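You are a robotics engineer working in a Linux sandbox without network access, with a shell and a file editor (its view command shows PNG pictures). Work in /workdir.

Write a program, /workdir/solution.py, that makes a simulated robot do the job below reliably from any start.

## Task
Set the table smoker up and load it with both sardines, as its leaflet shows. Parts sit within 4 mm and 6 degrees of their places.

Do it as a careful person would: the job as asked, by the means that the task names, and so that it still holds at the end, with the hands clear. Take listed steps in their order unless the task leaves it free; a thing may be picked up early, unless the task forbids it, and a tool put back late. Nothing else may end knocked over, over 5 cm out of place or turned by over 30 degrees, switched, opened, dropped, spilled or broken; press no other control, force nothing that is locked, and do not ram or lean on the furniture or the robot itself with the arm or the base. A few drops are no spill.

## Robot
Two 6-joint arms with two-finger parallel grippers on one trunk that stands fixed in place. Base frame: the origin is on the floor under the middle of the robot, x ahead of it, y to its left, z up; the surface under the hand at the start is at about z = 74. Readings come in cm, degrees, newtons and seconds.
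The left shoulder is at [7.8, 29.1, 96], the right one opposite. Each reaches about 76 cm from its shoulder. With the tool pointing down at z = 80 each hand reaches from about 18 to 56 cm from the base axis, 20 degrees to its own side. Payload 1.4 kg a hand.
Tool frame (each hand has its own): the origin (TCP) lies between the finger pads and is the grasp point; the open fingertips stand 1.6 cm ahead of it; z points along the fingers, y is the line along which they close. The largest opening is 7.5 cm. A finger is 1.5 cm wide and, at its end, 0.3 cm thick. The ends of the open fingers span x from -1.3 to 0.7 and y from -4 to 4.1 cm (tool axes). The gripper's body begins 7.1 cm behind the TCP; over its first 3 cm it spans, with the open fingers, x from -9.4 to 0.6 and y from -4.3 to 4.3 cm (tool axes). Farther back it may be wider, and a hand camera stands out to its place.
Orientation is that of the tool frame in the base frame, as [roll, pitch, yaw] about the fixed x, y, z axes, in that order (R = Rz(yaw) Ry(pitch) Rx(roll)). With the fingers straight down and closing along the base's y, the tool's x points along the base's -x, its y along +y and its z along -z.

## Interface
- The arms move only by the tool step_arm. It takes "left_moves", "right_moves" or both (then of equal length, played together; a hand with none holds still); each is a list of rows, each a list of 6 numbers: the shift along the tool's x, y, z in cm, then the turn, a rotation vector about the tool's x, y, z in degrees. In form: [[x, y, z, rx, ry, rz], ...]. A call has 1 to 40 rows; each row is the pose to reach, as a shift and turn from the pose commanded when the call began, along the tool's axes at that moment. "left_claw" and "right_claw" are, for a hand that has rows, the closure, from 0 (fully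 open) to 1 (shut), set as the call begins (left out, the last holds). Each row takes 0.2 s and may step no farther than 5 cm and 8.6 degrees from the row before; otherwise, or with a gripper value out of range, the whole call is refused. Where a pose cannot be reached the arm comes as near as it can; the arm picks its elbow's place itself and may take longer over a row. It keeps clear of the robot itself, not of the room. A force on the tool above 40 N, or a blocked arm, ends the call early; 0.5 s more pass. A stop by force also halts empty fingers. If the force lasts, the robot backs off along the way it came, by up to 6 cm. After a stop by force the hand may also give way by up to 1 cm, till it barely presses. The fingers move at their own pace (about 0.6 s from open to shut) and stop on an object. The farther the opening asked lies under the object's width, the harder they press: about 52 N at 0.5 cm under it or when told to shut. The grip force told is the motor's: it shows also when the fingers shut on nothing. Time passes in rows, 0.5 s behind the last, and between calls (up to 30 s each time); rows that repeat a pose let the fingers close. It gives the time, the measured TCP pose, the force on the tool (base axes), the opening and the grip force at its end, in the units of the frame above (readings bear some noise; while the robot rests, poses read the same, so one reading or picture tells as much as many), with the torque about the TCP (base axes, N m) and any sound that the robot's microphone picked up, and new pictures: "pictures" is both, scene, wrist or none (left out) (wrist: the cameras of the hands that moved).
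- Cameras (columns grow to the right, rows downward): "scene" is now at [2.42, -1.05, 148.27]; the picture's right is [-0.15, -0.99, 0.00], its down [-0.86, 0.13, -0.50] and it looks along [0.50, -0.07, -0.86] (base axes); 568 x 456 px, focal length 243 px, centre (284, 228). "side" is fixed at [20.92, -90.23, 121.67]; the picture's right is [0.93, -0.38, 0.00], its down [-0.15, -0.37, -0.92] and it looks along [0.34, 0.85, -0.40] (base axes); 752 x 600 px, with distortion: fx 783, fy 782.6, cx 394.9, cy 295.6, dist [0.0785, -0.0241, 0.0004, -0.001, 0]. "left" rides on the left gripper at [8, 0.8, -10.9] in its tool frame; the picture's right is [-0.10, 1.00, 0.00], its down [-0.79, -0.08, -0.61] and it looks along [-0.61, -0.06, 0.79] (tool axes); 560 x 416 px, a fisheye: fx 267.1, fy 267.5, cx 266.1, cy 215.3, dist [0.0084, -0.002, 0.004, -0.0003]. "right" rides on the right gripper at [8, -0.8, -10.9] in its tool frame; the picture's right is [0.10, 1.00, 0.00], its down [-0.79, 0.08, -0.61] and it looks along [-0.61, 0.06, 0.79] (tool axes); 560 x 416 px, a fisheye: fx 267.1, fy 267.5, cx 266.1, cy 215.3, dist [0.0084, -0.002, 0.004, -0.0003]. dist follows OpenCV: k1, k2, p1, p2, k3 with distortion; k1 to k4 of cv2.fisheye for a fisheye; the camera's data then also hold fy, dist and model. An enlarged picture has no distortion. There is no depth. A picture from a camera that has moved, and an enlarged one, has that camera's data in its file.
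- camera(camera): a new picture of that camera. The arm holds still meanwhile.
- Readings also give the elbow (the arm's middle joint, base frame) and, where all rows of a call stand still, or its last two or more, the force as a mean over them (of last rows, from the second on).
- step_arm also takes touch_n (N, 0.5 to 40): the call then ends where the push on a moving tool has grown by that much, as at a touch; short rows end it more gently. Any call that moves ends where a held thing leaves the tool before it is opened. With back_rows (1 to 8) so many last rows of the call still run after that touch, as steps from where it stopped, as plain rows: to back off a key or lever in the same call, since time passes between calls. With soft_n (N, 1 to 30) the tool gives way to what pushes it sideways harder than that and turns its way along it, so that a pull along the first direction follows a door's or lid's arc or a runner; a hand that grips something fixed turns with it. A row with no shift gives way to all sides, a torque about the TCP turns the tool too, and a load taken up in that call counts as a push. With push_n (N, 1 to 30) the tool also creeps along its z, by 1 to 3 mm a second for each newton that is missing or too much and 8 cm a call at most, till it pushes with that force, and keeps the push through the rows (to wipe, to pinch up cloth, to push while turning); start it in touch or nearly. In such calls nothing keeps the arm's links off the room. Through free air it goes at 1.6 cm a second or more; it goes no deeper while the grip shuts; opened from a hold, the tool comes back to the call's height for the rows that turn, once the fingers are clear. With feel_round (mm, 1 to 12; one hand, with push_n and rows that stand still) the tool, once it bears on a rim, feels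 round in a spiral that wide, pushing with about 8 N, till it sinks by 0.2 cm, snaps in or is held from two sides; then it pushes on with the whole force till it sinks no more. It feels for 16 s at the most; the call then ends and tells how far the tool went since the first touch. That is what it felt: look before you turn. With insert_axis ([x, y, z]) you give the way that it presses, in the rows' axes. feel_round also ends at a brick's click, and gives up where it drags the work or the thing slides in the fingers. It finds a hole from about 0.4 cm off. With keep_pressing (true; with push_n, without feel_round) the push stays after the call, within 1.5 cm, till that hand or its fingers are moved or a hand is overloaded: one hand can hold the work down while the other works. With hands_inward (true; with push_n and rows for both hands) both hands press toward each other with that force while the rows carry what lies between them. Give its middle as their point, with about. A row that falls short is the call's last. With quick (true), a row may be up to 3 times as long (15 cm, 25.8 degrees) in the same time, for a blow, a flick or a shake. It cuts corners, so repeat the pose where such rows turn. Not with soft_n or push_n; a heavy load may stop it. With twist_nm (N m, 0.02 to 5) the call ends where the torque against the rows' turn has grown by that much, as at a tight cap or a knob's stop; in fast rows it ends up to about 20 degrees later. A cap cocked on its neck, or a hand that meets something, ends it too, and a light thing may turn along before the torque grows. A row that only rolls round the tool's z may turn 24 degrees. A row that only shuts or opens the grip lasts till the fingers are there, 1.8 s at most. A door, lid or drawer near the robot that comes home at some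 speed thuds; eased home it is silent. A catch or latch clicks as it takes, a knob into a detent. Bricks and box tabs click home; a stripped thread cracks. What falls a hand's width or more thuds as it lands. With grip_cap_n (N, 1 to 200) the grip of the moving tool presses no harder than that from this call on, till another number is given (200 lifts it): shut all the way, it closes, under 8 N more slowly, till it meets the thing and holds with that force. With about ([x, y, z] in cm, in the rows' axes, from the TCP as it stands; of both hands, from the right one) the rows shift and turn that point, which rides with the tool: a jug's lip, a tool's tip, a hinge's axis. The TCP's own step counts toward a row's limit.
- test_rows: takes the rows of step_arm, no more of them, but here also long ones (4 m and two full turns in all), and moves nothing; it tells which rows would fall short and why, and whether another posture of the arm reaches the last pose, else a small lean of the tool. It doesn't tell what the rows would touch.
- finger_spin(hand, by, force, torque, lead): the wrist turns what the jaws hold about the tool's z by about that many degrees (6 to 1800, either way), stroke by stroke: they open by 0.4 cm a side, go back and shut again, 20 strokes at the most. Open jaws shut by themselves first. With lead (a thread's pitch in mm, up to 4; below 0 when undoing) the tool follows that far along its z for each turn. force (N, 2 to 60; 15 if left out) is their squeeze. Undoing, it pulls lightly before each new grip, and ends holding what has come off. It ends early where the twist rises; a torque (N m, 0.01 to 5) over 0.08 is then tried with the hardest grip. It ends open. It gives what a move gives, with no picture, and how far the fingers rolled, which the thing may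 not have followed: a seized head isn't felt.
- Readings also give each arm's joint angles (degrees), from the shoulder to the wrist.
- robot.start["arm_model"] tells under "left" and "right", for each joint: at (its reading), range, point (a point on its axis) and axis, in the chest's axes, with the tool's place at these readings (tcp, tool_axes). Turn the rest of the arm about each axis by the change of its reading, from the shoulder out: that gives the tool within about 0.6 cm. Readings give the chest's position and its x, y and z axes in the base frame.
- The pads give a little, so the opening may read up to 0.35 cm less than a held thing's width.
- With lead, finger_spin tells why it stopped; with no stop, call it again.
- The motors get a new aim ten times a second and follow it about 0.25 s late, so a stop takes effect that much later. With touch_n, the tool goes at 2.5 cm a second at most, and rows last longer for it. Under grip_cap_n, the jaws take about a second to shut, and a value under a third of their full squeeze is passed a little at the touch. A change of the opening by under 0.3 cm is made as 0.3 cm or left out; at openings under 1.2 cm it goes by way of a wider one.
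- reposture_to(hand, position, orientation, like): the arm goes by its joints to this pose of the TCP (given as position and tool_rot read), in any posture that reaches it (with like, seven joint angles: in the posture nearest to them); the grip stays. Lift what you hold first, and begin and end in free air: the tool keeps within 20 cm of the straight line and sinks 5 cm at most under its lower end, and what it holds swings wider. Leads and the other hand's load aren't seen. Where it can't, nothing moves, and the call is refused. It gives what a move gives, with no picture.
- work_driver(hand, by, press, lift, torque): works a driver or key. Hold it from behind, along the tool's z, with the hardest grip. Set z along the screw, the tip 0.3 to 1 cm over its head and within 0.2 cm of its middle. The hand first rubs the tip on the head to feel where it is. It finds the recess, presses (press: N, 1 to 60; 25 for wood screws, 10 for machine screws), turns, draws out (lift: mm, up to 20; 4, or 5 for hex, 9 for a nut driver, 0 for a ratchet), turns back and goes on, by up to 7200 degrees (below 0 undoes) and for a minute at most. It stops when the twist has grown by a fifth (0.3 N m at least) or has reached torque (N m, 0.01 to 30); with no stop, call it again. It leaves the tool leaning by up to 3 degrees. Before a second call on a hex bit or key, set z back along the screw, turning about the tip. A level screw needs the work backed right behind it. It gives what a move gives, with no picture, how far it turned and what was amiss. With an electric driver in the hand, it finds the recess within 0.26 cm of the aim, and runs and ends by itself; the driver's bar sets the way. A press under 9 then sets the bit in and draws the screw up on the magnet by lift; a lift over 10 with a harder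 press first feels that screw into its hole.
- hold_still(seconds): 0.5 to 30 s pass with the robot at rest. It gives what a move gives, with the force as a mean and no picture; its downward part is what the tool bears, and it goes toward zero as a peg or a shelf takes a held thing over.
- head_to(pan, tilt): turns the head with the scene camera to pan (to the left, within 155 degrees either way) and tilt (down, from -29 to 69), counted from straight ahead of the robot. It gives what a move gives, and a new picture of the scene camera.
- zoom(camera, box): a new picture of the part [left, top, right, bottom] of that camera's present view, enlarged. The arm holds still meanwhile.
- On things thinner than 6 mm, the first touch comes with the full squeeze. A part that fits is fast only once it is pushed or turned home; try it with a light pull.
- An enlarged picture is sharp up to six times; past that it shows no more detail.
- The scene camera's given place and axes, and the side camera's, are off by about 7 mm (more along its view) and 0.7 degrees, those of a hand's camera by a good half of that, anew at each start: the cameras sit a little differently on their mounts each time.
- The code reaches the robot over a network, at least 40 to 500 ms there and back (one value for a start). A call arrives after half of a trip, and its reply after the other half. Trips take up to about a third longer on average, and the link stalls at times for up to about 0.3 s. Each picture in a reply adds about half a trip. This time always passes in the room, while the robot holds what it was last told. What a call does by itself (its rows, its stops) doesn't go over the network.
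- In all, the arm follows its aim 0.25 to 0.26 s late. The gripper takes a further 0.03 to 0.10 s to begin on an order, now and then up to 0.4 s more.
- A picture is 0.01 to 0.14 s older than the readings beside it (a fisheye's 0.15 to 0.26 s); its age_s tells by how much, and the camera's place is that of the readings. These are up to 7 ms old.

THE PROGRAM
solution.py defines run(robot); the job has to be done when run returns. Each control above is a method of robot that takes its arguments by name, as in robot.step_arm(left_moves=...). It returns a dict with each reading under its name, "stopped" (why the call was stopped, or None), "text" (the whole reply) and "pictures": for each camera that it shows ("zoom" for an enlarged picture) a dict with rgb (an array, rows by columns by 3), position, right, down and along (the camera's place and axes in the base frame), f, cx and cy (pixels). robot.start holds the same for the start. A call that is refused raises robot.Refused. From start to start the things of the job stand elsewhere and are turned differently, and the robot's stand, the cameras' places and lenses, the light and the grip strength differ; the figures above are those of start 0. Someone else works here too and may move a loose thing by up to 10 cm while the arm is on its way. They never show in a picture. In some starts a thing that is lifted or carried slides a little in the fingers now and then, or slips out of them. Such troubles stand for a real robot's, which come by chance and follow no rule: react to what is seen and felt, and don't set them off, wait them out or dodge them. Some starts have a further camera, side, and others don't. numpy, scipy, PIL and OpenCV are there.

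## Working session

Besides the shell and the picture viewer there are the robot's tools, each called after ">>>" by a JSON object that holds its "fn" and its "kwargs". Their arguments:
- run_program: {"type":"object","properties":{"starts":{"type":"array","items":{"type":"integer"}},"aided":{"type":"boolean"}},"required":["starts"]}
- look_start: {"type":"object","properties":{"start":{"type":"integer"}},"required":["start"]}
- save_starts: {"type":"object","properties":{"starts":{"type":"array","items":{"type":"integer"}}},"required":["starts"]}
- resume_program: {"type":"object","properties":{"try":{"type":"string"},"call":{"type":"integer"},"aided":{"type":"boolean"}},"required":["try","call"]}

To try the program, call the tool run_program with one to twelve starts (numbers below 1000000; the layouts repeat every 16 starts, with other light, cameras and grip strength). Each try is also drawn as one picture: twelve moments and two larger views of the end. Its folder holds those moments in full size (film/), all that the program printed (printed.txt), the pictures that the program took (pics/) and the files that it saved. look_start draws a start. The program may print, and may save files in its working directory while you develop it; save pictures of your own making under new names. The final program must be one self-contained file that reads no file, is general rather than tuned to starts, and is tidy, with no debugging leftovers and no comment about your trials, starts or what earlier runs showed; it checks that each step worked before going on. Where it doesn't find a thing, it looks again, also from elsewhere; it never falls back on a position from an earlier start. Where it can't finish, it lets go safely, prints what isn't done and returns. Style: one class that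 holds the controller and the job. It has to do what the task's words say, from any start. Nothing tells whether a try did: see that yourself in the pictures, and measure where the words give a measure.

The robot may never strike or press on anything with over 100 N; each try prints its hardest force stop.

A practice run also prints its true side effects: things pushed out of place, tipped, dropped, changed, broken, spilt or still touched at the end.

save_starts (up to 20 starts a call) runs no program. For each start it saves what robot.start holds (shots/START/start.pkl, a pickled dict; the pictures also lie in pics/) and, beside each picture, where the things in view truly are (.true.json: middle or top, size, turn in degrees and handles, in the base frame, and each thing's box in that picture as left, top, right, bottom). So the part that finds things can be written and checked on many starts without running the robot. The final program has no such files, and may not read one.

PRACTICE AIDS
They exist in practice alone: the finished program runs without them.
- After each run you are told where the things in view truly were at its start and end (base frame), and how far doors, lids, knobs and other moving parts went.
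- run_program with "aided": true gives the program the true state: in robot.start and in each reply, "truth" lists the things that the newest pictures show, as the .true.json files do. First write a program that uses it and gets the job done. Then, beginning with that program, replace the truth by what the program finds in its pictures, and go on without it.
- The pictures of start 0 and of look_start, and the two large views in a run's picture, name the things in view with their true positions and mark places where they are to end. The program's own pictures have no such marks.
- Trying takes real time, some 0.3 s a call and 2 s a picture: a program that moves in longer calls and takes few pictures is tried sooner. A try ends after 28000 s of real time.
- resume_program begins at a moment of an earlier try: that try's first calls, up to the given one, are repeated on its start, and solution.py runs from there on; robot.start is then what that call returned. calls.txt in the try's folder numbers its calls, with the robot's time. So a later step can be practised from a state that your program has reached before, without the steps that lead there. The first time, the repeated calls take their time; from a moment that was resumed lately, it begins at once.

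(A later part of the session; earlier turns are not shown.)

```bash
cd /workdir; ls; wc -l src/*.py; cat src/p1_geometry.py src/p2_shapes.py
```

```text
dev
mont.py
pics
runs
shots
solution.py
src
src_bak3
start0
truth.py
v
  150 src/p1_geometry.py
  185 src/p2_shapes.py
  201 src/p3_vision.py
  281 src/p4_plan.py
  710 src/p5_job.py
 1527 total
"""Sets up the table smoker and loads it with both sardines. Lengths are in cm, angles in degrees."""
import heapq
import itertools
from collections import namedtuple

import cv2
import numpy as np
from scipy.spatial import ConvexHull
from scipy.spatial.transform import Rotation

TABLE = 74.0
HANDS = ('left', 'right')
EYE = np.eye(4)


# ---------------------------------------------------------------- poses

def pose(position=(0, 0, 0), axes=np.eye(3)):
    T = np.eye(4)
    T[:3, :3], T[:3, 3] = axes, position
    return T


def turn(radians):
    return cv2.Rodrigues(np.asarray(radians, float).reshape(3, 1))[0]


def flat(x=0, y=0, z=0, yaw=0):
    return pose((x, y, z), turn([0, 0, np.radians(yaw)]))


def heading(T):
    return np.degrees(np.arctan2(T[1, 0], T[0, 0]))


def tilt(T):
    return np.degrees(np.arccos(np.clip(T[2, 2], -1, 1)))


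def inv(T):
    return pose(-T[:3, :3].T @ T[:3, 3], T[:3, :3].T)


def apply(T, points):
    return np.asarray(points) @ np.swapaxes(T[..., :3, :3], -1, -2) + (T[:3, 3] if T.ndim == 2 else T[:, None, :3, 3])


def nudge(T, step):
    """T shifted by step[:3] and turned about its own origin by step[3:] (radians)."""
    return pose(T[:3, 3] + step[:3], turn(step[3:]) @ T[:3, :3])


def between(A, B):
    """The nudge that takes A to B."""
    return np.r_[B[:3, 3] - A[:3, 3], Rotation.from_matrix(B[:3, :3] @ A[:3, :3].T).as_rotvec()]


def spread(shift, angle):
    """Covariance of a nudge with these standard deviations."""
    return np.diag(np.r_[np.ones(3) * shift, np.ones(3) * np.radians(angle)] ** 2)


def lever(arm):
    """How a nudge of a body acts at a point that far from its pivot."""
    return np.block([[np.eye(3), np.cross(np.eye(3), arm).T], [np.zeros((3, 3)), np.eye(3)]])


def both(T):
    """T's axes, for both halves of a nudge."""
    return np.kron(np.eye(2), T[:3, :3])


def turned(covariance, T):
    return both(T) @ covariance @ both(T).T


def tool(position, side=180, lean=0):
    """Fingers down, the hand's camera on the given side, the hand leaning toward it."""
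    return flat(*position, side) @ pose(axes=np.diag([1., -1, -1]) @ turn([0, -np.radians(lean), 0]))


# ---------------------------------------------------------------- arm

UPPER_ARM, FOREARM, WRIST, HAND, ROLL_OFFSET, STRAIGHT_ELBOW = 26.4, 25.22, 7.39, 16.6, 4.44, 13.74
SHOULDER = {'left': np.array([6., 30, 96]), 'right': np.array([6., -30, 96])}
BODY_FRONT = 19
HAND_CORNERS = np.array([(x, side * y, z) for x, y, z in ((10, 2, -12), (1, 4.5, -7), (-9.4, 4.5, -7)) for side in (-1, 1)])


def joints(hand, T):
    """Six joint angles for tool poses, and seventh the distance from shoulder to wrist."""
    x, z = T[..., :3, 0], T[..., :3, 2]
    wrist = T[..., :3, 3] - ROLL_OFFSET * x - HAND * z - SHOULDER[hand]
    swing = np.arctan2(wrist[..., 1], wrist[..., 0])
    ahead = np.stack([np.cos(swing), np.sin(swing), 0 * swing], -1)
    pitch = np.arctan2((z * ahead).sum(-1), z[..., 2]) % (2 * np.pi)
    sideways = np.arcsin(np.clip(z[..., 1] * ahead[..., 0] - z[..., 0] * ahead[..., 1], -1, 1))
    out = np.hypot(wrist[..., 0], wrist[..., 1]) - 2 - WRIST * np.sin(pitch)
    up = wrist[..., 2] - WRIST * np.cos(pitch)
    span = np.hypot(out, up)
    bend = np.arccos(np.clip((span ** 2 - UPPER_ARM ** 2 - FOREARM ** 2) / (2 * UPPER_ARM * FOREARM), -1, 1))
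    shoulder = np.arctan2(out, up) - np.arctan2(FOREARM * np.sin(bend), UPPER_ARM + FOREARM * np.cos(bend))
    unrolled = ahead * np.cos(pitch)[..., None] - np.array([0, 0, 1.]) * np.sin(pitch)[..., None]
    roll = np.arctan2((np.cross(unrolled, x) * z).sum(-1), (unrolled * x).sum(-1))
    elbow = bend + np.radians(STRAIGHT_ELBOW)
    angles = np.stack([swing, shoulder, elbow, pitch - shoulder - elbow, sideways, roll], -1)
    return np.concatenate([np.degrees(angles), span[..., None]], -1)


def forward(hand, q):
    """The tool pose at these joint angles."""
    swing, shoulder, elbow, wrist, sideways, roll = np.radians(q[:6])
    ahead, across = np.array([np.cos(swing), np.sin(swing), 0]), np.array([-np.sin(swing), np.cos(swing), 0])

    def link(angle):
        return ahead * np.sin(angle) + np.array([0, 0, np.cos(angle)])

    pitch = shoulder + elbow + wrist
    place = (SHOULDER[hand] + 2 * ahead + UPPER_ARM * link(shoulder) + WRIST * link(pitch)
             + FOREARM * link(shoulder + elbow - np.radians(STRAIGHT_ELBOW)))
    z, unrolled = link(pitch) * np.cos(sideways) + across * np.sin(sideways), link(pitch + np.pi / 2)
    x = unrolled * np.cos(roll) + np.cross(z, unrolled) * np.sin(roll)
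    return pose(place + ROLL_OFFSET * x + HAND * z, np.c_[x, np.cross(z, x), z])


def strain(hand, T):
    """Grows as tool poses near the arm's limits or the robot's body; infinite beyond them."""
    inward = -(T[..., 0, :3] @ HAND_CORNERS.T).min(-1) - T[..., 0, 3]
    q = np.concatenate([np.abs(joints(hand, T)[..., 3:]), inward[..., None]], -1)
    easy, limit = np.array([72, 45, 90, 46, -BODY_FRONT - 2.5]), np.array([85, 75, 113, 50.6, -BODY_FRONT])
    over = np.maximum((q - easy) / (limit - easy), 0)
    return np.where(over.max(-1) < 1, over ** 3 @ [1, 1, 1, 2, 1], np.inf)


def within_reach(hand, T):
    """The joint angles for a tool pose, drawn toward the shoulder as far as needed."""
    toward = SHOULDER[hand][:2] - T[:2, 3]
    q = joints(hand, np.array([flat(*toward / np.linalg.norm(toward) * way) @ T for way in np.arange(0, 8, .2)]))
    return q[np.argmax((q[:, 6] < 51.4) & (np.abs(q[:, 3]) < 86.5)), :6]


def eased(start, goal, pace):
    """Tool poses from start to goal, about pace apart; the camera swings round on the robot's side."""
    sides = [np.degrees(np.arctan2(T[0, 1], -T[1, 1])) % 360 for T in (start, goal)]
    A, B = (pose(T[:3, 3], (flat(yaw=-side) @ T)[:3, :3]) for T, side in zip((start, goal), sides))
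    step, swing = between(A, B), sides[1] - sides[0]
    length = max(np.linalg.norm(step[:3]), np.hypot(swing, np.degrees(np.linalg.norm(step[3:]))) / 2.5)
    shares = np.linspace(0, 1, int(1.5 * length / pace) + 2 + 2 * (length > .3))[1:]
    return [pose(T[:3, 3], (flat(yaw=sides[0] + swing * share) @ T)[:3, :3])
            for share in shares ** 2 * (3 - 2 * shares) for T in [nudge(A, step * share)]]


# ---------------------------------------------------------------- shapes
# Each has its origin in the middle of its foot and its x axis along its length. Lines, circles (radius, z) and the
# flanks of rods (end, end, radius) or of a fish's body (x, half width) are what a camera sees as edges; along gaps it
# should see none. Boxes and tubes (inner radius, outer radius, z0, z1) hide what is behind them, lattices other parts only.

Shape = namedtuple('Shape', 'lines boxes circles rods tubes body lattices gaps', defaults=((),) * 8)


def mirrored(items, axes=(0, 1)):
    items = [np.array(item, float) for item in items]
    for axis in axes:
        items += [item * np.where(np.arange(3) == axis, -1, 1) for item in items]
    return items


def path(*points):
    return list(zip(points[:-1], points[1:]))


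def rectangle(x, y, z, corner=0.0):
    return (mirrored([((x, corner - y, z), (x, y - corner, z))], (0,))
            + mirrored([((corner - x, y, z), (x - corner, y, z))], (1,)))


def block(x, y, z0, z1):
    return rectangle(x, y, z1) + rectangle(x, y, z0) + mirrored([((x, y, z0), (x, y, z1))])


def upright(radius, z0, z1):
    return (0, 0, z0), (0, 0, z1), radius


def stand_shape():
    post = (path((7.7, 6.4, .42), (7.7, 6.4, 7.4), (9.8, 6.4, 7.4), (9.8, 4.3, 7.4), (9.8, 4.3, .42))
            + path((7.7, 6, .42), (7.7, 6, 7.4), (9.4, 6, 7.4), (9.4, 4.3, 7.4), (9.4, 4.3, .42))
            + path((9.8, 6.4, 0), (9.8, 6.4, 7.4)))
    bar = [((x, -y, z), (x, y, z)) for x, y in ((7.25, 6), (9.8, 4.3)) for z in (5.75, 6.15)]
    base = mirrored([((-7.7, 6.4, .42), (7.7, 6.4, .42))], (1,)) + mirrored([((9.8, -4.3, .42), (9.8, 4.3, .42))], (0,))
    return Shape(lines=rectangle(9.8, 6.4, 0) + base + mirrored(post) + mirrored(bar, (0,)),
                 boxes=[((-9.8, -6.4, 0), (9.8, 6.4, .42))] + mirrored([((7.25, -6.2, 5.75), (9.8, 6.2, 6.15))], (0,))
                 + mirrored([((7.7, 6, 0), (9.8, 6.4, 7.4)), ((9.4, 4.3, 0), (9.8, 6.4, 7.4))]),
                 circles=[(2.7, 1.25), (3.1, 1.25), (2.7, .42), (3.1, .42)], tubes=[(2.7, 3.1, 0, 1.25)])


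def pan_shape():
    ledge = [((x, -5.6, z), (x, 5.6, z)) for x, z in ((7.95, 4.05), (7.95, 3.75), (9, 4.05))]
    handle = [((10.6, -2, z), (10.6, 2, z)) for z in (5.3, 6.55)]
    rims = [line for size in ((9.2, 5.8, 7.8), (9, 5.6, 7.8), (9.2, 5.8, 0), (9, 5.57, .33)) for line in rectangle(*size, .4)]
    end = [((9, -5.6, 0), (9.2, 5.6, 7.8)), ((7.95, -5.6, 3.75), (9, 5.6, 4.05)), ((9.2, -2, 5.4), (10.6, 2, 6.6))]
    return Shape(lines=rims + mirrored([((9.15, 5.68, 0), (9.15, 5.68, 7.8))]) + mirrored(ledge + handle, (0,)),
                 boxes=[((-9.2, -5.8, 0), (9.2, 5.8, .2))] + mirrored(end, (0,))
                 + mirrored([((-9, 5.6, 0), (9, 5.8, 7.8))], (1,)),
                 circles=[(2.45, .75), (2.8, .75), (2.45, .2), (2.8, .2)], tubes=[(2.45, 2.8, 0, .75)])


def plate_shape():
    legs = (mirrored([((7.65, -5.3, 0), (7.65, 5.3, 0))], (0,))
            + mirrored([((7.65, 5.3, 0), (7.65, 5.3, 2.5)), ((7.38, 5.3, 0), (7.38, 5.3, 2.23))]))
    return Shape(lines=rectangle(7.65, 5.3, 2.5) + legs + mirrored([((-7.38, 5.3, 2.23), (7.38, 5.3, 2.23))], (1,))
                 + block(2, .18, 2.5, 3.4),
                 boxes=[((-7.65, -5.3, 2.23), (7.65, 5.3, 2.5)), ((-2, -.18, 2.5), (2, .18, 3.4))]
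                 + mirrored([((7.38, -5.3, 0), (7.65, 5.3, 2.5))], (0,)))


def rack_shape():
    wires = mirrored([((x, 2.8, .3), (x, 4.3, .3)) for x in np.linspace(-7.93, 7.93, 11)], (1,))
    return Shape(lines=block(2.45, .15, .4, 2.97), boxes=[((-2.45, -.15, .4), (2.45, .15, 2.97))],
                 rods=[(*rod, .15) for rod in rectangle(8.55, 5.15, .15, .3)] + [(*wire, .1) for wire in wires],
                 lattices=[((-8.7, -5.3, 0), (8.7, 5.3, .4))], gaps=mirrored([((x, -4.5, .2), (x, 4.5, .2)) for x in (9.1, 9.4)], (0,)))


def fingers_shape(opening):
    """The edges of the fingers that their camera sees, in the tool frame."""
    y = opening / 2
    return Shape(lines=mirrored(path((.9, y + .12, -5.25), (.9, y, -1.4), (.9, y, 1.25), (.9, y + .2, 1.25),
                                     (.9, y + .6, -1.4), (.9, y + 2.3, -5.55)), (1,)))


def gripper_shape(opening):
    """What the hand and forearm hide, in the tool frame."""
    y = opening / 2
    finger = [((back, y, z0), (1, y + thick, z1))
              for z0, z1, back, thick in ((0, 1.6, -2, .5), (-1.5, 0, -3.4, .8), (-3, -1.5, -5, 1.4), (-6, -3, -9.4, 2.4))]
    return Shape(boxes=mirrored(finger, (1,)) + [((-9.4, -4.5, -9), (1, 4.5, -5.5)), ((-8, -3.5, -26), (-.9, 3.5, -7))])


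SHAPES = {
    'stand': stand_shape(),
    'pan': pan_shape(),
    'plate': plate_shape(),
    'burner': Shape(circles=[(2.5, 0), (2.5, 2.5), (1.65, 3), (1.65, 3.6), (1.35, 3.6)],
                    rods=[upright(2.5, 0, 2.5), upright(1.65, 3, 3.6)], tubes=[(0, 2.5, 0, 2.5), (0, 1.65, 0, 3.6)]),
    'cup': Shape(circles=[(2.25, 0), (2.25, 2), (2.12, 2), (2.12, 1.7)], rods=[upright(2.25, 0, 2)],
                 tubes=[(0, 2.25, 0, 1.7), (2.12, 2.25, 0, 2)]),
    'rack': rack_shape(),
    'lid': Shape(lines=rectangle(9.4, 6, 1.05) + rectangle(9.4, 6, .8) + rectangle(8.7, 5.3, 0),
                 boxes=[((-9.4, -6, .8), (9.4, 6, 1.05)), ((-8.7, -5.3, 0), (8.7, 5.3, .8))],
                 circles=[(1.4, 2.1), (1.4, 3.6)], rods=[upright(1.4, 2.1, 3.6)], tubes=[(0, 1.4, 2.1, 3.6)]),
    'tray': Shape(lines=rectangle(8, 6.25, .8, 1.2) + rectangle(7.75, 6, .9, 1.2), boxes=[((-7.7, -6, 0), (7.7, 6, .4))],
                  lattices=mirrored([((7.75, -6.25, 0), (8, 6.25, .9))], (0,)) + mirrored([((-8, 6, 0), (8, 6.25, .9))], (1,))),
    'sardine': Shape(lines=mirrored(path((5.2, .36, .8), (6.8, 1.3, .8), (5.75, 0, .8)), (1,)) + path((-6.8, -.15, .8), (-6.8, .15, .8)),
                     body=[(-6.8, .15), (-6.55, .42), (-5.6, .85), (-4, 1.2), (-1.7, 1.4), (1, 1.27), (3.3, .85), (5.2, .36)],
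                     boxes=[((-4, -.8, .35), (1, .8, 1.25))], lattices=[((-5, -1.3, .5), (2.5, 1.3, 1.1)), ((-6.8, -.9, 0), (6.8, .9, 1.6))]),
}


def kind(name):
    return name.split()[0]


def outline(shape, eye, step):
    """Points along the shape's edges as seen from eye, their directions, and a number for each edge, below zero for gaps."""
    lines = [np.array(line, float) for line in shape.lines]
    for side in (-1, 1):
        for a, b, r in shape.rods:
            ends = np.array([a, b], float)
            axis = (ends[1] - ends[0]) / np.linalg.norm(ends[1] - ends[0])
            toward = eye - ends[0] - axis * (axis @ (eye - ends[0]))
            far = max(np.linalg.norm(toward), r)
            lines.append(ends + r / far * (r / far * toward + side * np.sqrt(1 - (r / far) ** 2) * np.cross(axis, toward)))
        if shape.body:
            x, r = np.array(shape.body).T
            y, z = eye[1], (eye[2] - .8) / .57
            a = np.arctan2(z, y) + side * np.arccos(np.minimum(r / np.hypot(y, z), 1))
            lines += [np.array(line) for line in path(*np.c_[x, r * np.cos(a), .8 + .57 * r * np.sin(a)])]
    points, ways, numbers = [], [], []
    for number, (a, b) in enumerate([*shape.gaps, *lines], -len(shape.gaps)):
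        length = np.linalg.norm(b - a)
        n = max(1, int(length / step))
        points.append(a + (np.arange(n)[:, None] + .5) / n * (b - a))
        ways.append(np.tile((b - a) / length, (n, 1)))
        numbers.append(np.full(n, number))
    for number, (r, z) in enumerate(shape.circles):
        n = max(16, int(2 * np.pi * r / step))
        a = (np.arange(n) + .5) * 2 * np.pi / n
        points.append(np.c_[r * np.cos(a), r * np.sin(a), np.full(n, z)])
        ways.append(np.c_[-np.sin(a), np.cos(a), 0 * a])
        numbers.append(len(lines) + 4 * number + np.arange(n) * 4 // n)
    return np.vstack(points), np.vstack(ways), np.concatenate(numbers)


def hidden(shape, points, eye, grow):
    """Which points the shape hides from eye: grown a little for other things, shrunk for its own edges."""
    ray = eye - points
    ray[np.abs(ray) < 1e-9] = 1e-9
    result = np.zeros(len(points), bool)
    if shape.boxes:
        boxes = np.sort([*shape.boxes, *shape.lattices * (grow > 0)], axis=1)
        a, b = ((boxes[:, 0] - grow - points[:, None]) / ray[:, None], (boxes[:, 1] + grow - points[:, None]) / ray[:, None])
        result |= (np.maximum(np.minimum(a, b).max(2), 0) < np.minimum(np.maximum(a, b).min(2), 1)).any(1)
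    for inner, outer, z0, z1 in shape.tubes:
        a, b = (z0 - grow - points[:, 2]) / ray[:, 2], (z1 + grow - points[:, 2]) / ray[:, 2]
        enter, leave = np.maximum(np.minimum(a, b), 0), np.minimum(np.maximum(a, b), 1)
        closest = np.clip(-(points[:, :2] * ray[:, :2]).sum(1) / (ray[:, :2] ** 2).sum(1), enter, leave)
        r = [np.linalg.norm(points[:, :2] + t[:, None] * ray[:, :2], axis=1) for t in (enter, leave, closest)]
        result |= (enter < leave) & (r[2] < outer + grow) & (np.maximum(r[0], r[1]) > (inner - grow if inner else -1))
    return result


def distance(shape, points):
    """From points to the shape; zero inside it."""
    result = np.full(points.shape[:-1], np.inf)
    for box in list(shape.boxes) + list(shape.lattices):
        low, high = np.sort(box, axis=0)
        result = np.minimum(result, (np.maximum(np.maximum(low - points, points - high), 0) ** 2).sum(-1))
    for inner, outer, z0, z1 in shape.tubes:
        r, z = np.hypot(points[..., 0], points[..., 1]), points[..., 2]
        result = np.minimum(result, (r - np.clip(r, inner, outer)) ** 2 + (z - np.clip(z, z0, z1)) ** 2)
    return np.sqrt(result)


def room(points, things):
    """From points to the nearest of things, a list of (kind, pose)."""
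    result = np.full(points.shape[:-1], 9.0)
    for what, T in things:
        local = apply(inv(T), points.reshape(-1, 3)).reshape(points.shape)
        near = (np.abs(local[..., :2]) < HALF_SIZE[what] + 4).all(-1) & (local[..., 2] < 12)
        result[near] = np.minimum(result[near], distance(SHAPES[what], local[near]))
    return result


SKELETON = {what: outline(shape._replace(gaps=()), np.array([0, 0, 50.]), 1.2)[0] for what, shape in SHAPES.items()}
HALF_SIZE = {what: np.abs(points[:, :2]).max(0) for what, points in SKELETON.items()}
```

```bash
cd /workdir; cat src/p3_vision.py
```

```text
# ---------------------------------------------------------------- pictures

DIRECTIONS = 12
Match = namedtuple('Match', 'pose share score count information pull')


def camera_pose(picture):
    u, _, v = np.linalg.svd(np.array([picture['right'], picture['down'], picture['along']], float).T)
    return pose(picture['position'], u @ v)


def project(picture, points):
    """Pixels of points given in the camera's frame."""
    if picture.get('model') == 'fisheye':
        r = np.hypot(points[..., 0], points[..., 1]) + 1e-9
        a = np.arctan2(r, points[..., 2])
        scale = a * np.polyval(np.r_[np.array(picture['dist'])[::-1], 1], a * a) / r
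    else:
        scale = 1 / np.maximum(points[..., 2], 1e-3)
    focal = np.array([picture['f'], picture.get('fy', picture['f'])])
    return points[..., :2] * scale[..., None] * focal + [picture['cx'] - .5, picture['cy'] - .5]


def in_view(picture, points):
    pixels = project(picture, points)
    inside = ((pixels > 2) & (pixels < np.array(picture['rgb'].shape[1::-1]) - 3)).all(-1)
    return inside & (points[..., 2] > np.maximum(.56 * np.linalg.norm(points, axis=-1), 1))


def with_edges(picture, cover=()):
    """The picture with its gradient tensor and, for each direction, the distance to the nearest edge in quarter pixels.
    Edges are left out within the hull of cover, points in the camera's frame."""
    light = cv2.GaussianBlur(np.log(picture['rgb'].astype(np.float32) + 30), (0, 0), .9)
    gx, gy = cv2.Scharr(light, -1, 1, 0) / 32, cv2.Scharr(light, -1, 0, 1) / 32
    xx, xy, yy = (gx * gx).mean(2), (gx * gy).mean(2), (gy * gy).mean(2)
    angle, strength = .5 * np.arctan2(2 * xy, xx - yy), np.sqrt(np.hypot(2 * xy, xx - yy))
    noise = max(.008, 3 * float(np.percentile(strength, 35)))
    if len(cover):
        mask = np.ones_like(strength)
        cv2.fillConvexPoly(mask, cv2.convexHull(np.clip(project(picture, cover), -2000, 2000).astype(np.int32)), 0)
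        mask = cv2.erode(mask, np.ones((9, 9)))
        xx, xy, yy, strength = xx * mask, xy * mask, yy * mask, strength * mask
    x, y = np.meshgrid(*(np.arange(n, dtype=np.float32) for n in strength.shape[::-1]))
    ridge = strength > noise
    for side in (-1, 1):
        ridge &= strength >= cv2.remap(strength, x + side * np.cos(angle), y + side * np.sin(angle), cv2.INTER_LINEAR)
    nearest = []
    for k in range(DIRECTIONS):
        on = ridge & (np.cos(2 * (angle - k * np.pi / DIRECTIONS)) > np.cos(2.2 * np.pi / DIRECTIONS))
        on &= cv2.boxFilter(on.astype(np.uint8), -1, (5, 5), normalize=False) >= 4
        nearest.append(np.minimum(4 * cv2.distanceTransform((~on).astype(np.uint8), cv2.DIST_L2, 3), 255))
    return dict(picture, tensor=np.dstack([xx, xy, yy]), noise=noise, nearest=np.array(nearest, np.uint8))


def seen_edges(picture, members, T, blockers, count):
    """Edge points of members, (shape, pose in a frame that is at T from the camera), which neither they nor
    blockers, (shape, pose from the camera, margin), hide; with their directions and edge numbers."""
    found = []
    blockers = list(blockers) + [(shape, T @ M, -.02) for shape, M in members]
    for index, (shape, M) in enumerate(members):
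        points, ways, numbers = outline(shape, inv(T @ M)[:3, 3], .15 if shape.body else .3)
        found.append((apply(M, points), ways @ M[:3, :3].T, np.where(numbers < 0, -1, numbers + 1000 * index)))
    points, ways, numbers = (np.concatenate(column) for column in zip(*found))
    keep = np.flatnonzero(in_view(picture, apply(T, points)))
    for shape, B, margin in blockers:
        keep = keep[~hidden(shape, apply(inv(B) @ T, points[keep]), inv(B)[:3, 3], margin)]
    keep = keep[np.linspace(0, len(keep) - 1, min(count, len(keep))).astype(int)]
    return points[keep], ways[keep], numbers[keep]


def linearised(picture, T, points, ways):
    """Pixels of edge points, the edges' normals there, and how the pixels move with a nudge of T."""
    placed = apply(T, points)
    pixels = project(picture, placed)
    slope = np.stack([project(picture, placed + step) - pixels for step in np.eye(3) * 1e-3], -1) * 1e3
    along = (slope @ (ways @ T[:3, :3].T)[..., None])[..., 0]
    along /= np.linalg.norm(along, axis=1)[:, None] + 1e-9
    return pixels, np.c_[-along[:, 1], along[:, 0]], np.concatenate([slope, np.cross((placed - T[:3, 3])[:, None], slope)], -1)


def direction_bins(normals):
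    return np.round(np.arctan2(normals[:, 1], normals[:, 0]) / np.pi * DIRECTIONS).astype(int) % DIRECTIONS


def signs(numbers):
    return np.where(numbers < 0, -1, 1)


def search(picture, members, T0, covariance, blockers, tries=1200):
    """The pose near T0 whose edges lie closest to the picture's, by an annealed random search."""
    random = np.random.default_rng(0)
    root = np.linalg.cholesky(covariance + 1e-10 * np.eye(6))
    height, width = picture['rgb'].shape[:2]
    best, pool, blur = np.zeros(6), None, None
    while True:
        T = nudge(T0, root @ best)
        points, ways, numbers = seen_edges(picture, members, T, blockers, 200)
        if len(points) < 12:
            return T
        pixels, normals, slope = linearised(picture, T, points, ways)
        slope = slope @ root
        across = np.einsum('ni,nij->nj', normals, slope)
        stiffness = across.T @ across / len(points)
        if pool is None:
            if np.trace(stiffness) < .7:
                return T
            blur = float(np.clip(np.sqrt(np.trace(stiffness)) / 3, 1.5, 9))
            pool = np.vstack([best, 1.3 * random.standard_normal((2 * tries, 6))])
        else:
            steps = random.standard_normal((tries, 6)) @ np.linalg.cholesky(np.linalg.inv(2 * np.eye(6) + stiffness / blur ** 2)).T
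            pool = np.vstack([pool, pool[(random.random(tries) ** 2 * len(pool)).astype(int)] + steps * random.uniform(.3, 1.2, (tries, 1))])
        x, y = (np.clip(pixels[:, i] + (pool - best) @ slope[:, i].T + .5, 0, size - 1).astype(int) for i, size in enumerate((width, height)))
        gain = 1 / (1 + (np.arange(256) / 4 / blur) ** 2)
        score = gain[picture['nearest'].ravel()[(direction_bins(normals) * height + y) * width + x]] @ signs(numbers) / len(points)
        pool = pool[np.argsort(.004 * (pool ** 2).sum(1) - score)[:60]]
        best = pool[0]
        if blur < 1.1:
            return nudge(T0, root @ best)
        blur *= .72


def edge_offsets(picture, pixels, normals, reach):
    """How far along its normal each point is from an edge of the picture (99 for none), and that edge's weight."""
    steps = np.arange(-reach - .5, reach + .6, .5)
    places = (pixels[:, None] + steps[:, None] * normals[:, None]).astype(np.float32)
    xx, xy, yy = np.moveaxis(cv2.remap(picture['tensor'], places[..., 0], places[..., 1], cv2.INTER_LINEAR), -1, 0)
    nx, ny = normals[:, :1], normals[:, 1:]
    across = xx * nx * nx + 2 * xy * nx * ny + yy * ny * ny
    profile = cv2.GaussianBlur(np.sqrt(np.maximum(across - 4 * (xx + yy - across), 0)).astype(np.float32), (5, 1), .9)
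    before, here, after = profile[:, :-2], profile[:, 1:-1], profile[:, 2:]
    peak = (here >= before) & (here > after) & (here > .8 * picture['noise'])
    offset = steps[1:-1] + .25 * (before - after) / np.minimum(before - 2 * here + after, -1e-9)
    weight = here / (here + 2 * picture['noise'])
    chosen = np.arange(len(pixels)), np.where(peak, weight / (1 + (2 * offset / reach) ** 2), 0).argmax(1)
    return np.where(peak[chosen], offset[chosen], 99.), weight[chosen] * peak[chosen]


def match(picture, members, T0, covariance, blockers=()):
    """Fits members, expected at T0 from the camera, to the picture's edges. Gives the pose, the share of their edge
    points that met an edge, a finer score, and the evidence on the nudge from T0 as an information matrix and vector."""
    T = search(picture, members, T0, covariance, blockers)
    prior = np.linalg.inv(covariance + 1e-10 * np.eye(6))
    for turn_number, reach in enumerate((3, 3, 2.5, 2.5, 2, 2)):
        if turn_number % 3 == 0:
            points, ways, numbers = seen_edges(picture, members, T, blockers, 600)
        if len(points) < 12:
            return Match(T0, 0., 0., 0, np.zeros((6, 6)), np.zeros(6))
        pixels, normals, slope = linearised(picture, T, points, ways)
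        across = np.einsum('ni,nij->nj', normals, slope)
        offset, weight = edge_offsets(picture, pixels, normals, reach)
        variance = .3 ** 2 + (.03 * np.linalg.norm(across[:, :3], axis=1)) ** 2
        _, edge, size = np.unique(numbers, return_inverse=True, return_counts=True)
        weighted = across.T * weight * (numbers >= 0) / variance / (1 + offset ** 2 / (4 * variance)) ** 2 / (2 + size[edge] / 4)
        information, pull = weighted @ across, weighted @ (offset + across @ between(T0, T))
        T = nudge(T0, np.linalg.solve(information + prior, pull))
    met = np.abs(offset[numbers >= 0]) < 1.5
    return Match(T, met.sum() / max(len(met), 1), np.mean(signs(numbers) / (1 + offset ** 2)), len(met), information, pull)


def tempered(found, floor):
    """A match's evidence, made no surer than the covariance floor allows."""
    softening = np.linalg.inv(np.eye(6) + found.information @ floor)
    return softening @ found.information, softening @ found.pull


def from_above(picture, camera, region):
    """The picture as its camera would take it looking straight down, cut to a region (x0, x1, y0, y1) of the table."""
    x0, x1, y0, y1 = region
    above, scale = pose(camera[:3, 3], np.diag([1., -1, -1])), 9
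    view = dict(f=scale * (camera[2, 3] - TABLE), cx=scale * (camera[0, 3] - x0), cy=scale * (y1 - camera[1, 3]))
    x, y = np.meshgrid(np.arange(x0, x1, 1 / scale) + .5 / scale, np.arange(y1, y0, -1 / scale) - .5 / scale)
    pixels = project(picture, apply(inv(camera), np.dstack([x, y, np.full_like(x, TABLE)]))).astype(np.float32)
    rgb = cv2.remap(picture['rgb'], pixels[..., 0], pixels[..., 1], cv2.INTER_LINEAR, borderMode=cv2.BORDER_REFLECT)
    return with_edges(dict(view, rgb=rgb)), above


def candidates(view, above, region, what, members, level, count):
    """The likeliest places for a part, with what it bears, lying flat at that level, in a view from above."""
    step = .4 if what in ROUND or what == 'sardine' else .8
    xs, ys = np.arange(region[0], region[1], step), np.arange(region[2], region[3], step)
    yaws = [0] if what in ROUND else range(0, 360 if what == 'sardine' else 180, 5)
    gain = (1 / (1 + (np.arange(256) / 4 / (5 * step)) ** 2)).astype(np.float32)
    gains = gain[np.pad(view['nearest'], ((0, 0), (1, 1), (1, 1)), constant_values=255)]
    scores = np.zeros((len(yaws), len(ys), len(xs)), np.float32)
    for score, yaw in zip(scores, yaws):
        T = inv(above) @ flat(xs.mean(), ys.mean(), level, yaw)
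        points, ways, numbers = seen_edges(view, members, T, (), 100)
        pixels, normals, slope = linearised(view, T, points, ways)
        for (u, v), k, scale, sign in zip(pixels + 1.5, direction_bins(normals), slope[:, 0, 0], signs(numbers)):
            rows = np.clip(v - scale * (ys - ys.mean()), 0, gains.shape[1] - 1).astype(int)
            columns = np.clip(u + scale * (xs - xs.mean()), 0, gains.shape[2] - 1).astype(int)
            score += int(sign) * gains[k][rows][:, columns]
    places = []
    for _ in range(count):
        k, j, i = np.unravel_index(scores.argmax(), scores.shape)
        places.append(flat(xs[i], ys[j], level, yaws[k]))
        alike = np.abs((np.array(yaws) - yaws[k] + 180) % 360 - 180) < 100
        scores[np.ix_(alike | (what != 'sardine'), np.abs(ys - ys[j]) < 2.5, np.abs(xs - xs[i]) < 2.5)] = 0
    return places
```

```bash
cd /workdir; cat src/p4_plan.py
```

```text
# ---------------------------------------------------------------- grasps

# Where each part belongs: on what, how high above that one's foot, and at what height it enters its seat.
Seat = namedtuple('Seat', 'support height entry')
SEATS = {'burner': Seat('stand', .6, 1.3), 'pan': Seat('stand', 6.2, 7.4), 'cup': Seat('pan', .4, .9),
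         'plate': Seat('pan', .4, 7.8), 'rack': Seat('pan', 4.05, 7.8), 'sardine': Seat('pan', 4.45, 4.45),
         'lid': Seat('pan', 7.0, 7.8)}
STEPS = ('burner', 'pan', 'cup', 'plate', 'rack', 'sardine 1', 'sardine 2', 'lid')
SARDINE_OFFSET = 2.75
ROUND = ('burner', 'cup')
CLEARANCE = {'burner': .2, 'pan': .2, 'cup': .2, 'plate': .3, 'rack': .3, 'sardine': .25, 'lid': .3}
LOWER_GATES = {'plate': (3.65, 0), 'rack': (0,)}
FOOT = {what: np.array(mirrored([(x, y, 0)])) for what, x, y in (
    ('stand', 3, 3), ('burner', 1.5, 1.5), ('cup', 1.5, 1.5), ('pan', 9.2, 5.8), ('plate', 7.65, 5.3), ('rack', 8.7, 5.3), ('sardine', 3.5, .5), ('lid', 8.7, 5.3))}

# Holds: where on the part, how high the fingertips, the camera's sides, the width held, the opening to come with,
# how far the fingers reach over it, and a cost.
ALL_SIDES = tuple(range(0, 360, 15))
HOLDS = {
    'stand': [((0, 0), .55, ALL_SIDES, 6.2, 7.5, .7, 0)],
    'burner': [((0, 0), 1.15, ALL_SIDES, 5, 6.2, 1.35, 0)],
    'cup': [((0, 0), .8, ALL_SIDES, 4.5, 5.4, 1.2, 0)],
    'lid': [((0, 0), 1.7, ALL_SIDES, 2.8, 4.4, 2, 0)],
    'pan': [((x, y), 5.4, (0, 180), .2, 2, 2.4, .08 * x * x) for x in (-4, -2, 0, 2, 4) for y in (-5.7, 5.7)],
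    'plate': [((x, 0), 2.6, (0, 180), .36, 1.8, .8, .5 * x * x) for x in (-1, 0, 1)] + [((0, 0), 2.6, (90, 270), 4, 5, .8, .6)],
    'rack': [((x, 0), 1, (0, 180), .3, 1.8, 2, .4 * x * x) for x in (-1, 0, 1)] + [((0, 0), 1.2, (90, 270), 4.9, 5.9, 1.8, .6)],
    'sardine': [((x, 0), .25, (0, 180), 2.8, 3.3, 1.3, .3 * (x + 1.2) ** 2) for x in (-2.2, -1.2, -.2)],
}
# Grasps of one family differ only by a turn that leaves the part looking the same.
Grasp = namedtuple('Grasp', 'pose centre width opening cost family')


def make_grasps(what):
    grasps, families = [], {}
    for (x, y), tips, sides, width, opening, depth, cost in HOLDS[what]:
        for side, lean in itertools.product(sides, range(-10, 51, 5)):
            axes = tool((0, 0, 0), side, lean)[:3, :3]
            lowest = min((axes @ [edge, 0, 1.6])[2] for edge in (.7, -.5))
            place = np.array([x, y, 0]) - axes @ [.1, 0, 1.6 - depth / 2]
            same = (x, y, side) if what == 'sardine' else () if what in ROUND else min((x, y, side), (-x, -y, (side + 180) % 360))
            grasps.append(Grasp(pose((*place[:2], tips - lowest), axes), (x, y, tips + depth / 2), width, opening,
                                cost + ((lean - 10) / 30) ** 2, families.setdefault((same, lean), len(families))))
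    return sorted(grasps, key=lambda grasp: grasp.family)


def hull(opening):
    """Points on the fingers, the gripper's body and its camera, in the tool frame."""
    finger = ((1.6, .7, -.5, .2), (.8, .75, -1.3, .33), (-.1, .8, -2.2, .47), (-1, .9, -3, .6), (-1.8, .95, -3.8, .9),
              (-2.5, 1, -4.5, 1.2), (-3.5, 1.05, -6, 1.6), (-4.2, 1.1, -9.2, 1.9), (-5.3, 1.1, -9.3, 2.35))
    points = [(x, side * (opening / 2 + y), z) for z, front, back, thick in finger for side in (-1, 1)
              for x in np.linspace(back, front, 2 + int((front - back) / 2)) for y in (0, thick)]
    points += itertools.product(np.linspace(-9.4, .8, 5), np.linspace(-4.3, 4.3, 5), (-6.3, -8))
    points += itertools.product(range(0, 8), (-1, 1), (-11.3,))
    points += [(8.7 + x, y, z - 11.8) for x, z in ((-1.4, 0), (1.4, 0), (0, 1.4), (0, -1.4)) for y in (-1.8, 1.8)]
    return np.array(points, float)


GRASPS = {what: make_grasps(what) for what in HOLDS}
GRASP_POSES = {what: np.array([grasp.pose for grasp in grasps]) for what, grasps in GRASPS.items()}
GRASP_COSTS = {what: np.array([grasp.cost for grasp in grasps]) for what, grasps in GRASPS.items()}
GRASP_HULLS = {what: np.array([apply(grasp.pose, hull(grasp.opening)) for grasp in grasps]) for what, grasps in GRASPS.items()}
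FAMILIES = {what: grasps[-1].family + 1 for what, grasps in GRASPS.items()}
BERTH = .03 + .05 * np.maximum(np.linalg.norm(hull(0) - [0, 0, 1.6], axis=1) - 1, 0)


def by_family(what, costs):
    return costs.reshape(costs.shape[:-1] + (FAMILIES[what], -1))


def others(layout, *names):
    return [(kind(name), T) for name, T in layout.items() if name not in names]


def crowding(what, T, things):
    """A cost for each grasp of a part at T among things; infinite where the hand doesn't fit."""
    points = apply(T, GRASP_HULLS[what])
    free = np.minimum(room(points, things + [(what, T)]), points[..., 2] - TABLE)
    spare = ((free - BERTH) / (2 * BERTH))[:, BERTH > .3].min(1)
    return np.where((free >= BERTH).all(1), .4 * np.clip(1 - spare, 0, 1) ** 2 + GRASP_COSTS[what] / 2, np.inf)


def access(what, T, things, rise, shunned=()):
    """A cost for each hand and grasp of a part at T, from where it has to go up by rise. It is higher near the
    shunned pairs of hand and tool pose."""
    poses = T @ GRASP_POSES[what]
    costs = np.array([np.maximum(strain(hand, poses), strain(hand, flat(z=rise) @ poses)) for hand in HANDS])
    for hand, failed in shunned:
        costs[HANDS.index(hand)] += .7 * np.exp(-((poses - failed) ** 2 * [4, 4, 4, .05]).sum((1, 2)))
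    return costs + crowding(what, T, things)


def survey(what, places, crowded):
    """Like access for many places at once, by place, hand and family, with one crowding for all."""
    usable = np.isfinite(crowded)
    costs = np.full((len(places), 2, len(crowded)), np.inf)
    for h, hand in enumerate(HANDS):
        near = np.linalg.norm(places[:, :2, 3] - SHOULDER[hand][:2], axis=1) < 72
        costs[np.ix_(near, [h], usable)] = (strain(hand, places[near, None] @ GRASP_POSES[what][usable]) + crowded[usable])[:, None]
    return by_family(what, costs).min(-1)


# ---------------------------------------------------------------- plans

Transfer = namedtuple('Transfer', 'cost hand grasp goal')
Slide = namedtuple('Slide', 'cost route')
TOLL, DETOUR, CRAMPED = 1.5, 3.0, 16.0


def seat_pose(name, layout, flip=0):
    """Where a part belongs, its support being where the layout has it."""
    seat = SEATS[kind(name)]
    offset = {'sardine 1': SARDINE_OFFSET, 'sardine 2': -SARDINE_OFFSET}.get(name, 0)
    return layout[seat.support] @ flat(yaw=flip) @ flat(0, offset, seat.height)


def rise(name):
    seat = SEATS[kind(name)]
    return max(seat.entry - seat.height + 1, 4.5 * (kind(name) == 'sardine'))


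def transfer(name, layout, goal, lift, shunned=()):
    """The best hand and grasp to take a part to goal, and that goal turned as the grasp will bring it."""
    what, things = kind(name), others(layout, name)
    pick, place = (by_family(what, access(what, T, things, up, shunned)) for T, up in ((layout[name], 3), (goal, lift)))
    costs = pick.min(-1) + place.min(-1)
    h, family = np.unravel_index(costs.argmin(), costs.shape)
    taken, given = (GRASPS[what][family * pick.shape[-1] + side[h, family].argmin()] for side in (pick, place))
    return Transfer(costs.min(), HANDS[h], taken, goal @ given.pose @ inv(taken.pose))


def clear_at(what, places, things, ground, margin):
    """At which places a part would stand on the known table with that much room around it."""
    x, y = HALF_SIZE[what]
    ring = [(a, b) for a in np.linspace(-x, x, 9) for b in np.linspace(-y, y, 7)]
    points = apply(places, np.array([(a, b, .5) for a, b in ring]))
    on_table = (points[..., :2] @ ground[:, :2].T + ground[:, 2]).max((1, 2)) < 0
    result = on_table.copy()
    for other, T in things:
        local = np.abs(apply(inv(T), points.reshape(-1, 3))[:, :2]).reshape(len(places), -1, 2)
        result &= np.linalg.norm(np.maximum(local - HALF_SIZE[other], 0), axis=-1).min(1) > margin
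    return result


def free_places(name, layout, ground):
    yaws = [0] if kind(name) in ROUND else range(0, 360 if kind(name) == 'sardine' else 180, 20)
    places = np.array([flat(x, y, TABLE, yaw) for x in np.arange(24, 64, 2.) for y in np.arange(-40, 41, 2.) for yaw in yaws])
    return places[clear_at(kind(name), places, others(layout, name), ground, 1.2)]


def resting_place(name, layout, ground, hand, grasp, near):
    """A free place on the table, not far from near, where the hand can put down what it holds."""
    places = free_places(name, layout, ground)
    places = np.vstack([places @ flat(yaw=yaw) for yaw in range(0, 360, 30 if kind(name) in ROUND else 180)])
    costs = strain(hand, places @ grasp.pose) + .1 * np.linalg.norm(places[:, :2, 3] - near[:2, 3], axis=1)
    for index in np.argsort(costs)[:200]:
        if costs[index] < np.inf and room(apply(places[index] @ grasp.pose, hull(grasp.opening)), others(layout, name)).min() > .8:
            return places[index]
    return near


def stopover(name, layout, goal, ground):
    """A transfer to a free place on the table from where the part can better be taken to goal."""
    what, things = kind(name), others(layout, name)
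    places = free_places(name, layout, ground)
    there = survey(what, places, crowding(what, flat(z=TABLE), []))
    first = (there + by_family(what, access(what, layout[name], things, 3)).min(-1)).min((1, 2))
    second = (there + by_family(what, access(what, goal, things, rise(name))).min(-1)).min((1, 2))
    plans = [Transfer(np.inf, None, None, None)]
    for index in np.argsort(first + second)[:40:4]:
        plan = transfer(name, layout, places[index], 3)
        plans.append(plan._replace(cost=plan.cost + transfer(name, {**layout, name: plan.goal}, goal, rise(name)).cost))
    return min(plans, key=lambda plan: plan.cost)


def aside(name, layout, ground):
    """A transfer to a free place on the table that leaves more room round the stand."""
    places = free_places(name, layout, ground)
    gaps = np.linalg.norm(apply(places, SKELETON[kind(name)])[..., :2] - layout['stand'][:2, 3], axis=-1).min(1)
    plans = [transfer(name, layout, place, 3) for place in places[np.argsort(-gaps)[:8]]]
    return next((plan for plan in plans if plan.cost < DETOUR), Transfer(np.inf, None, None, None))


def with_stand_at(T, layout, done):
    motion = T @ inv(layout['stand'])
    return {name: motion @ place if name == 'stand' or name in done else place for name, place in layout.items()}


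def outlook(layout, done, stands, flips):
    """What each step still to do would cost, by pose of the stand and step."""
    layout, columns = dict(layout), {}
    motions = stands @ inv(layout['stand'])
    built = ['stand'] + list(done)
    for name in (name for name in STEPS if name not in done):
        what, goals = kind(name), [seat_pose(name, layout, flip) for flip in (flips if kind(name) == 'sardine' else [0])]
        pick = by_family(what, access(what, layout[name], others(layout, name, *built[:len(built) * (len(stands) > 1)]), 3)).min(-1)
        crowded = crowding(what, goals[0], [(kind(part), layout[part]) for part in built])
        place = np.array([survey(what, flat(z=rise(name) / 2) @ motions @ goal, crowded) for goal in goals])
        columns[name] = np.minimum((place + pick).min((2, 3)), place.min((2, 3)) + DETOUR + pick.min())
        layout[name] = goals[0]
        built.append(name)
    costs = np.stack([np.broadcast_to(column, (len(flips), len(stands))) for column in columns.values()], -1)
    best = np.minimum(costs, 20).sum(-1).argmin(0)
    return costs[best, np.arange(len(stands))], np.array(flips)[best]


def burden(costs):
    return np.minimum(costs, 20).sum(-1)


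def best_slide(layout, done, ground, flips):
    """The least cost of the steps still to do, and the poses along which the stand is to be slid for that."""
    start = layout['stand']
    stay = Slide(burden(outlook(layout, done, start[None], flips)[0])[0], [])
    if stay.cost < TOLL + .4 * (len(STEPS) - len(done)):
        return stay
    cells = list(itertools.product(range(-11, 4), range(-13, 14), range(-8, 9)))
    places = np.array([flat(start[0, 3] + 1.75 * i, start[1, 3] + 1.75 * j, TABLE, heading(start) + 15 * k) for i, j, k in cells])
    things = others(layout, 'stand', *done)
    near = np.min([np.linalg.norm(places[:, :2, 3] - SHOULDER[hand][:2], axis=1) for hand in HANDS], axis=0) < 65
    free = {cell: place for cell, place, ok in zip(cells, places, near & clear_at('stand', places, things, ground, .9)) if ok}
    routes, queue = {}, [(0., (0, 0, 0), [])]
    while queue:
        length, cell, route = heapq.heappop(queue)
        if cell not in routes:
            routes[cell] = length, route
            for step in itertools.product((-1, 0, 1), repeat=3):
                after = tuple(np.add(cell, step))
                if after in free and after not in routes:
                    heapq.heappush(queue, (length + np.linalg.norm(step), after, route + [after]))
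    ends = [cell for cell in routes if any(cell) and sum(cell) % 2 == 0]
    if not ends:
        return stay
    effort = TOLL + .1 * np.array([routes[cell][0] for cell in ends])
    rough = effort + burden(outlook(layout, done, np.array([free[cell] for cell in ends]), flips)[0])
    slides = [stay]
    for index in np.argsort(rough)[:12:2]:
        route = [free[cell] for cell in routes[ends[index]][1]]
        costs = outlook(with_stand_at(route[-1], layout, done), done, route[-1][None], flips)[0]
        slides.append(Slide(effort[index] + burden(costs)[0], route))
    return min(slides, key=lambda slide: slide.cost)


def clearing(layout, done, ground, flips, cost):
    """A loose part and its transfer aside, if a slide of the stand then beats this cost."""
    best = None
    for name in ('plate', 'rack', 'cup', 'pan', 'lid'):
        plan = aside(name, layout, ground)
        if plan.cost < np.inf:
            total = DETOUR + plan.cost + best_slide({**layout, name: plan.goal}, done, ground, flips).cost
            if total < cost:
                best, cost = (name, plan), total
    return best


def stroke(layout, done, route, shunned):
    """The hand and grasp to move the stand by, and as much of the route as that grasp can follow."""
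    costs = []
    for T in [layout['stand']] + route:
        moved = with_stand_at(T, layout, done)
        costs.append(access('stand', T, others(moved, 'stand'), 1 if costs else 3, shunned))
    worst = np.maximum.accumulate(costs)
    count = max([n for n in range(1, len(route) + 1) if np.isfinite(worst[n].min())], default=0)
    h, index = np.unravel_index((worst[count] + np.mean(costs[:count + 1], axis=0)).argmin(), worst[count].shape)
    return HANDS[h], GRASPS['stand'][index], route[:count]


def fallen(what, T, things):
    """Where a part lands if it falls straight down from T."""
    falls = np.arange(0, 30, .2)
    points = apply(T, SKELETON[what]) - falls[:, None, None] * [0, 0, 1]
    return flat(z=-falls[np.argmax(np.minimum(room(points, things), points[..., 2] - TABLE).min(1) < .1)]) @ T


def known_table(layout):
    """Half-planes (a x + b y + c < 0) around where the parts stand, and a little farther behind the stand."""
    corners = [apply(T, np.c_[mirrored([(*HALF_SIZE[kind(name)], 0)])]) for name, T in layout.items()]
    behind = layout['stand'][:3, 3] + [[12.5, -7, 0], [12.5, 7, 0]]
    planes = ConvexHull(np.vstack(corners + [behind])[:, :2]).equations
    return planes - [0, 0, 1]
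```

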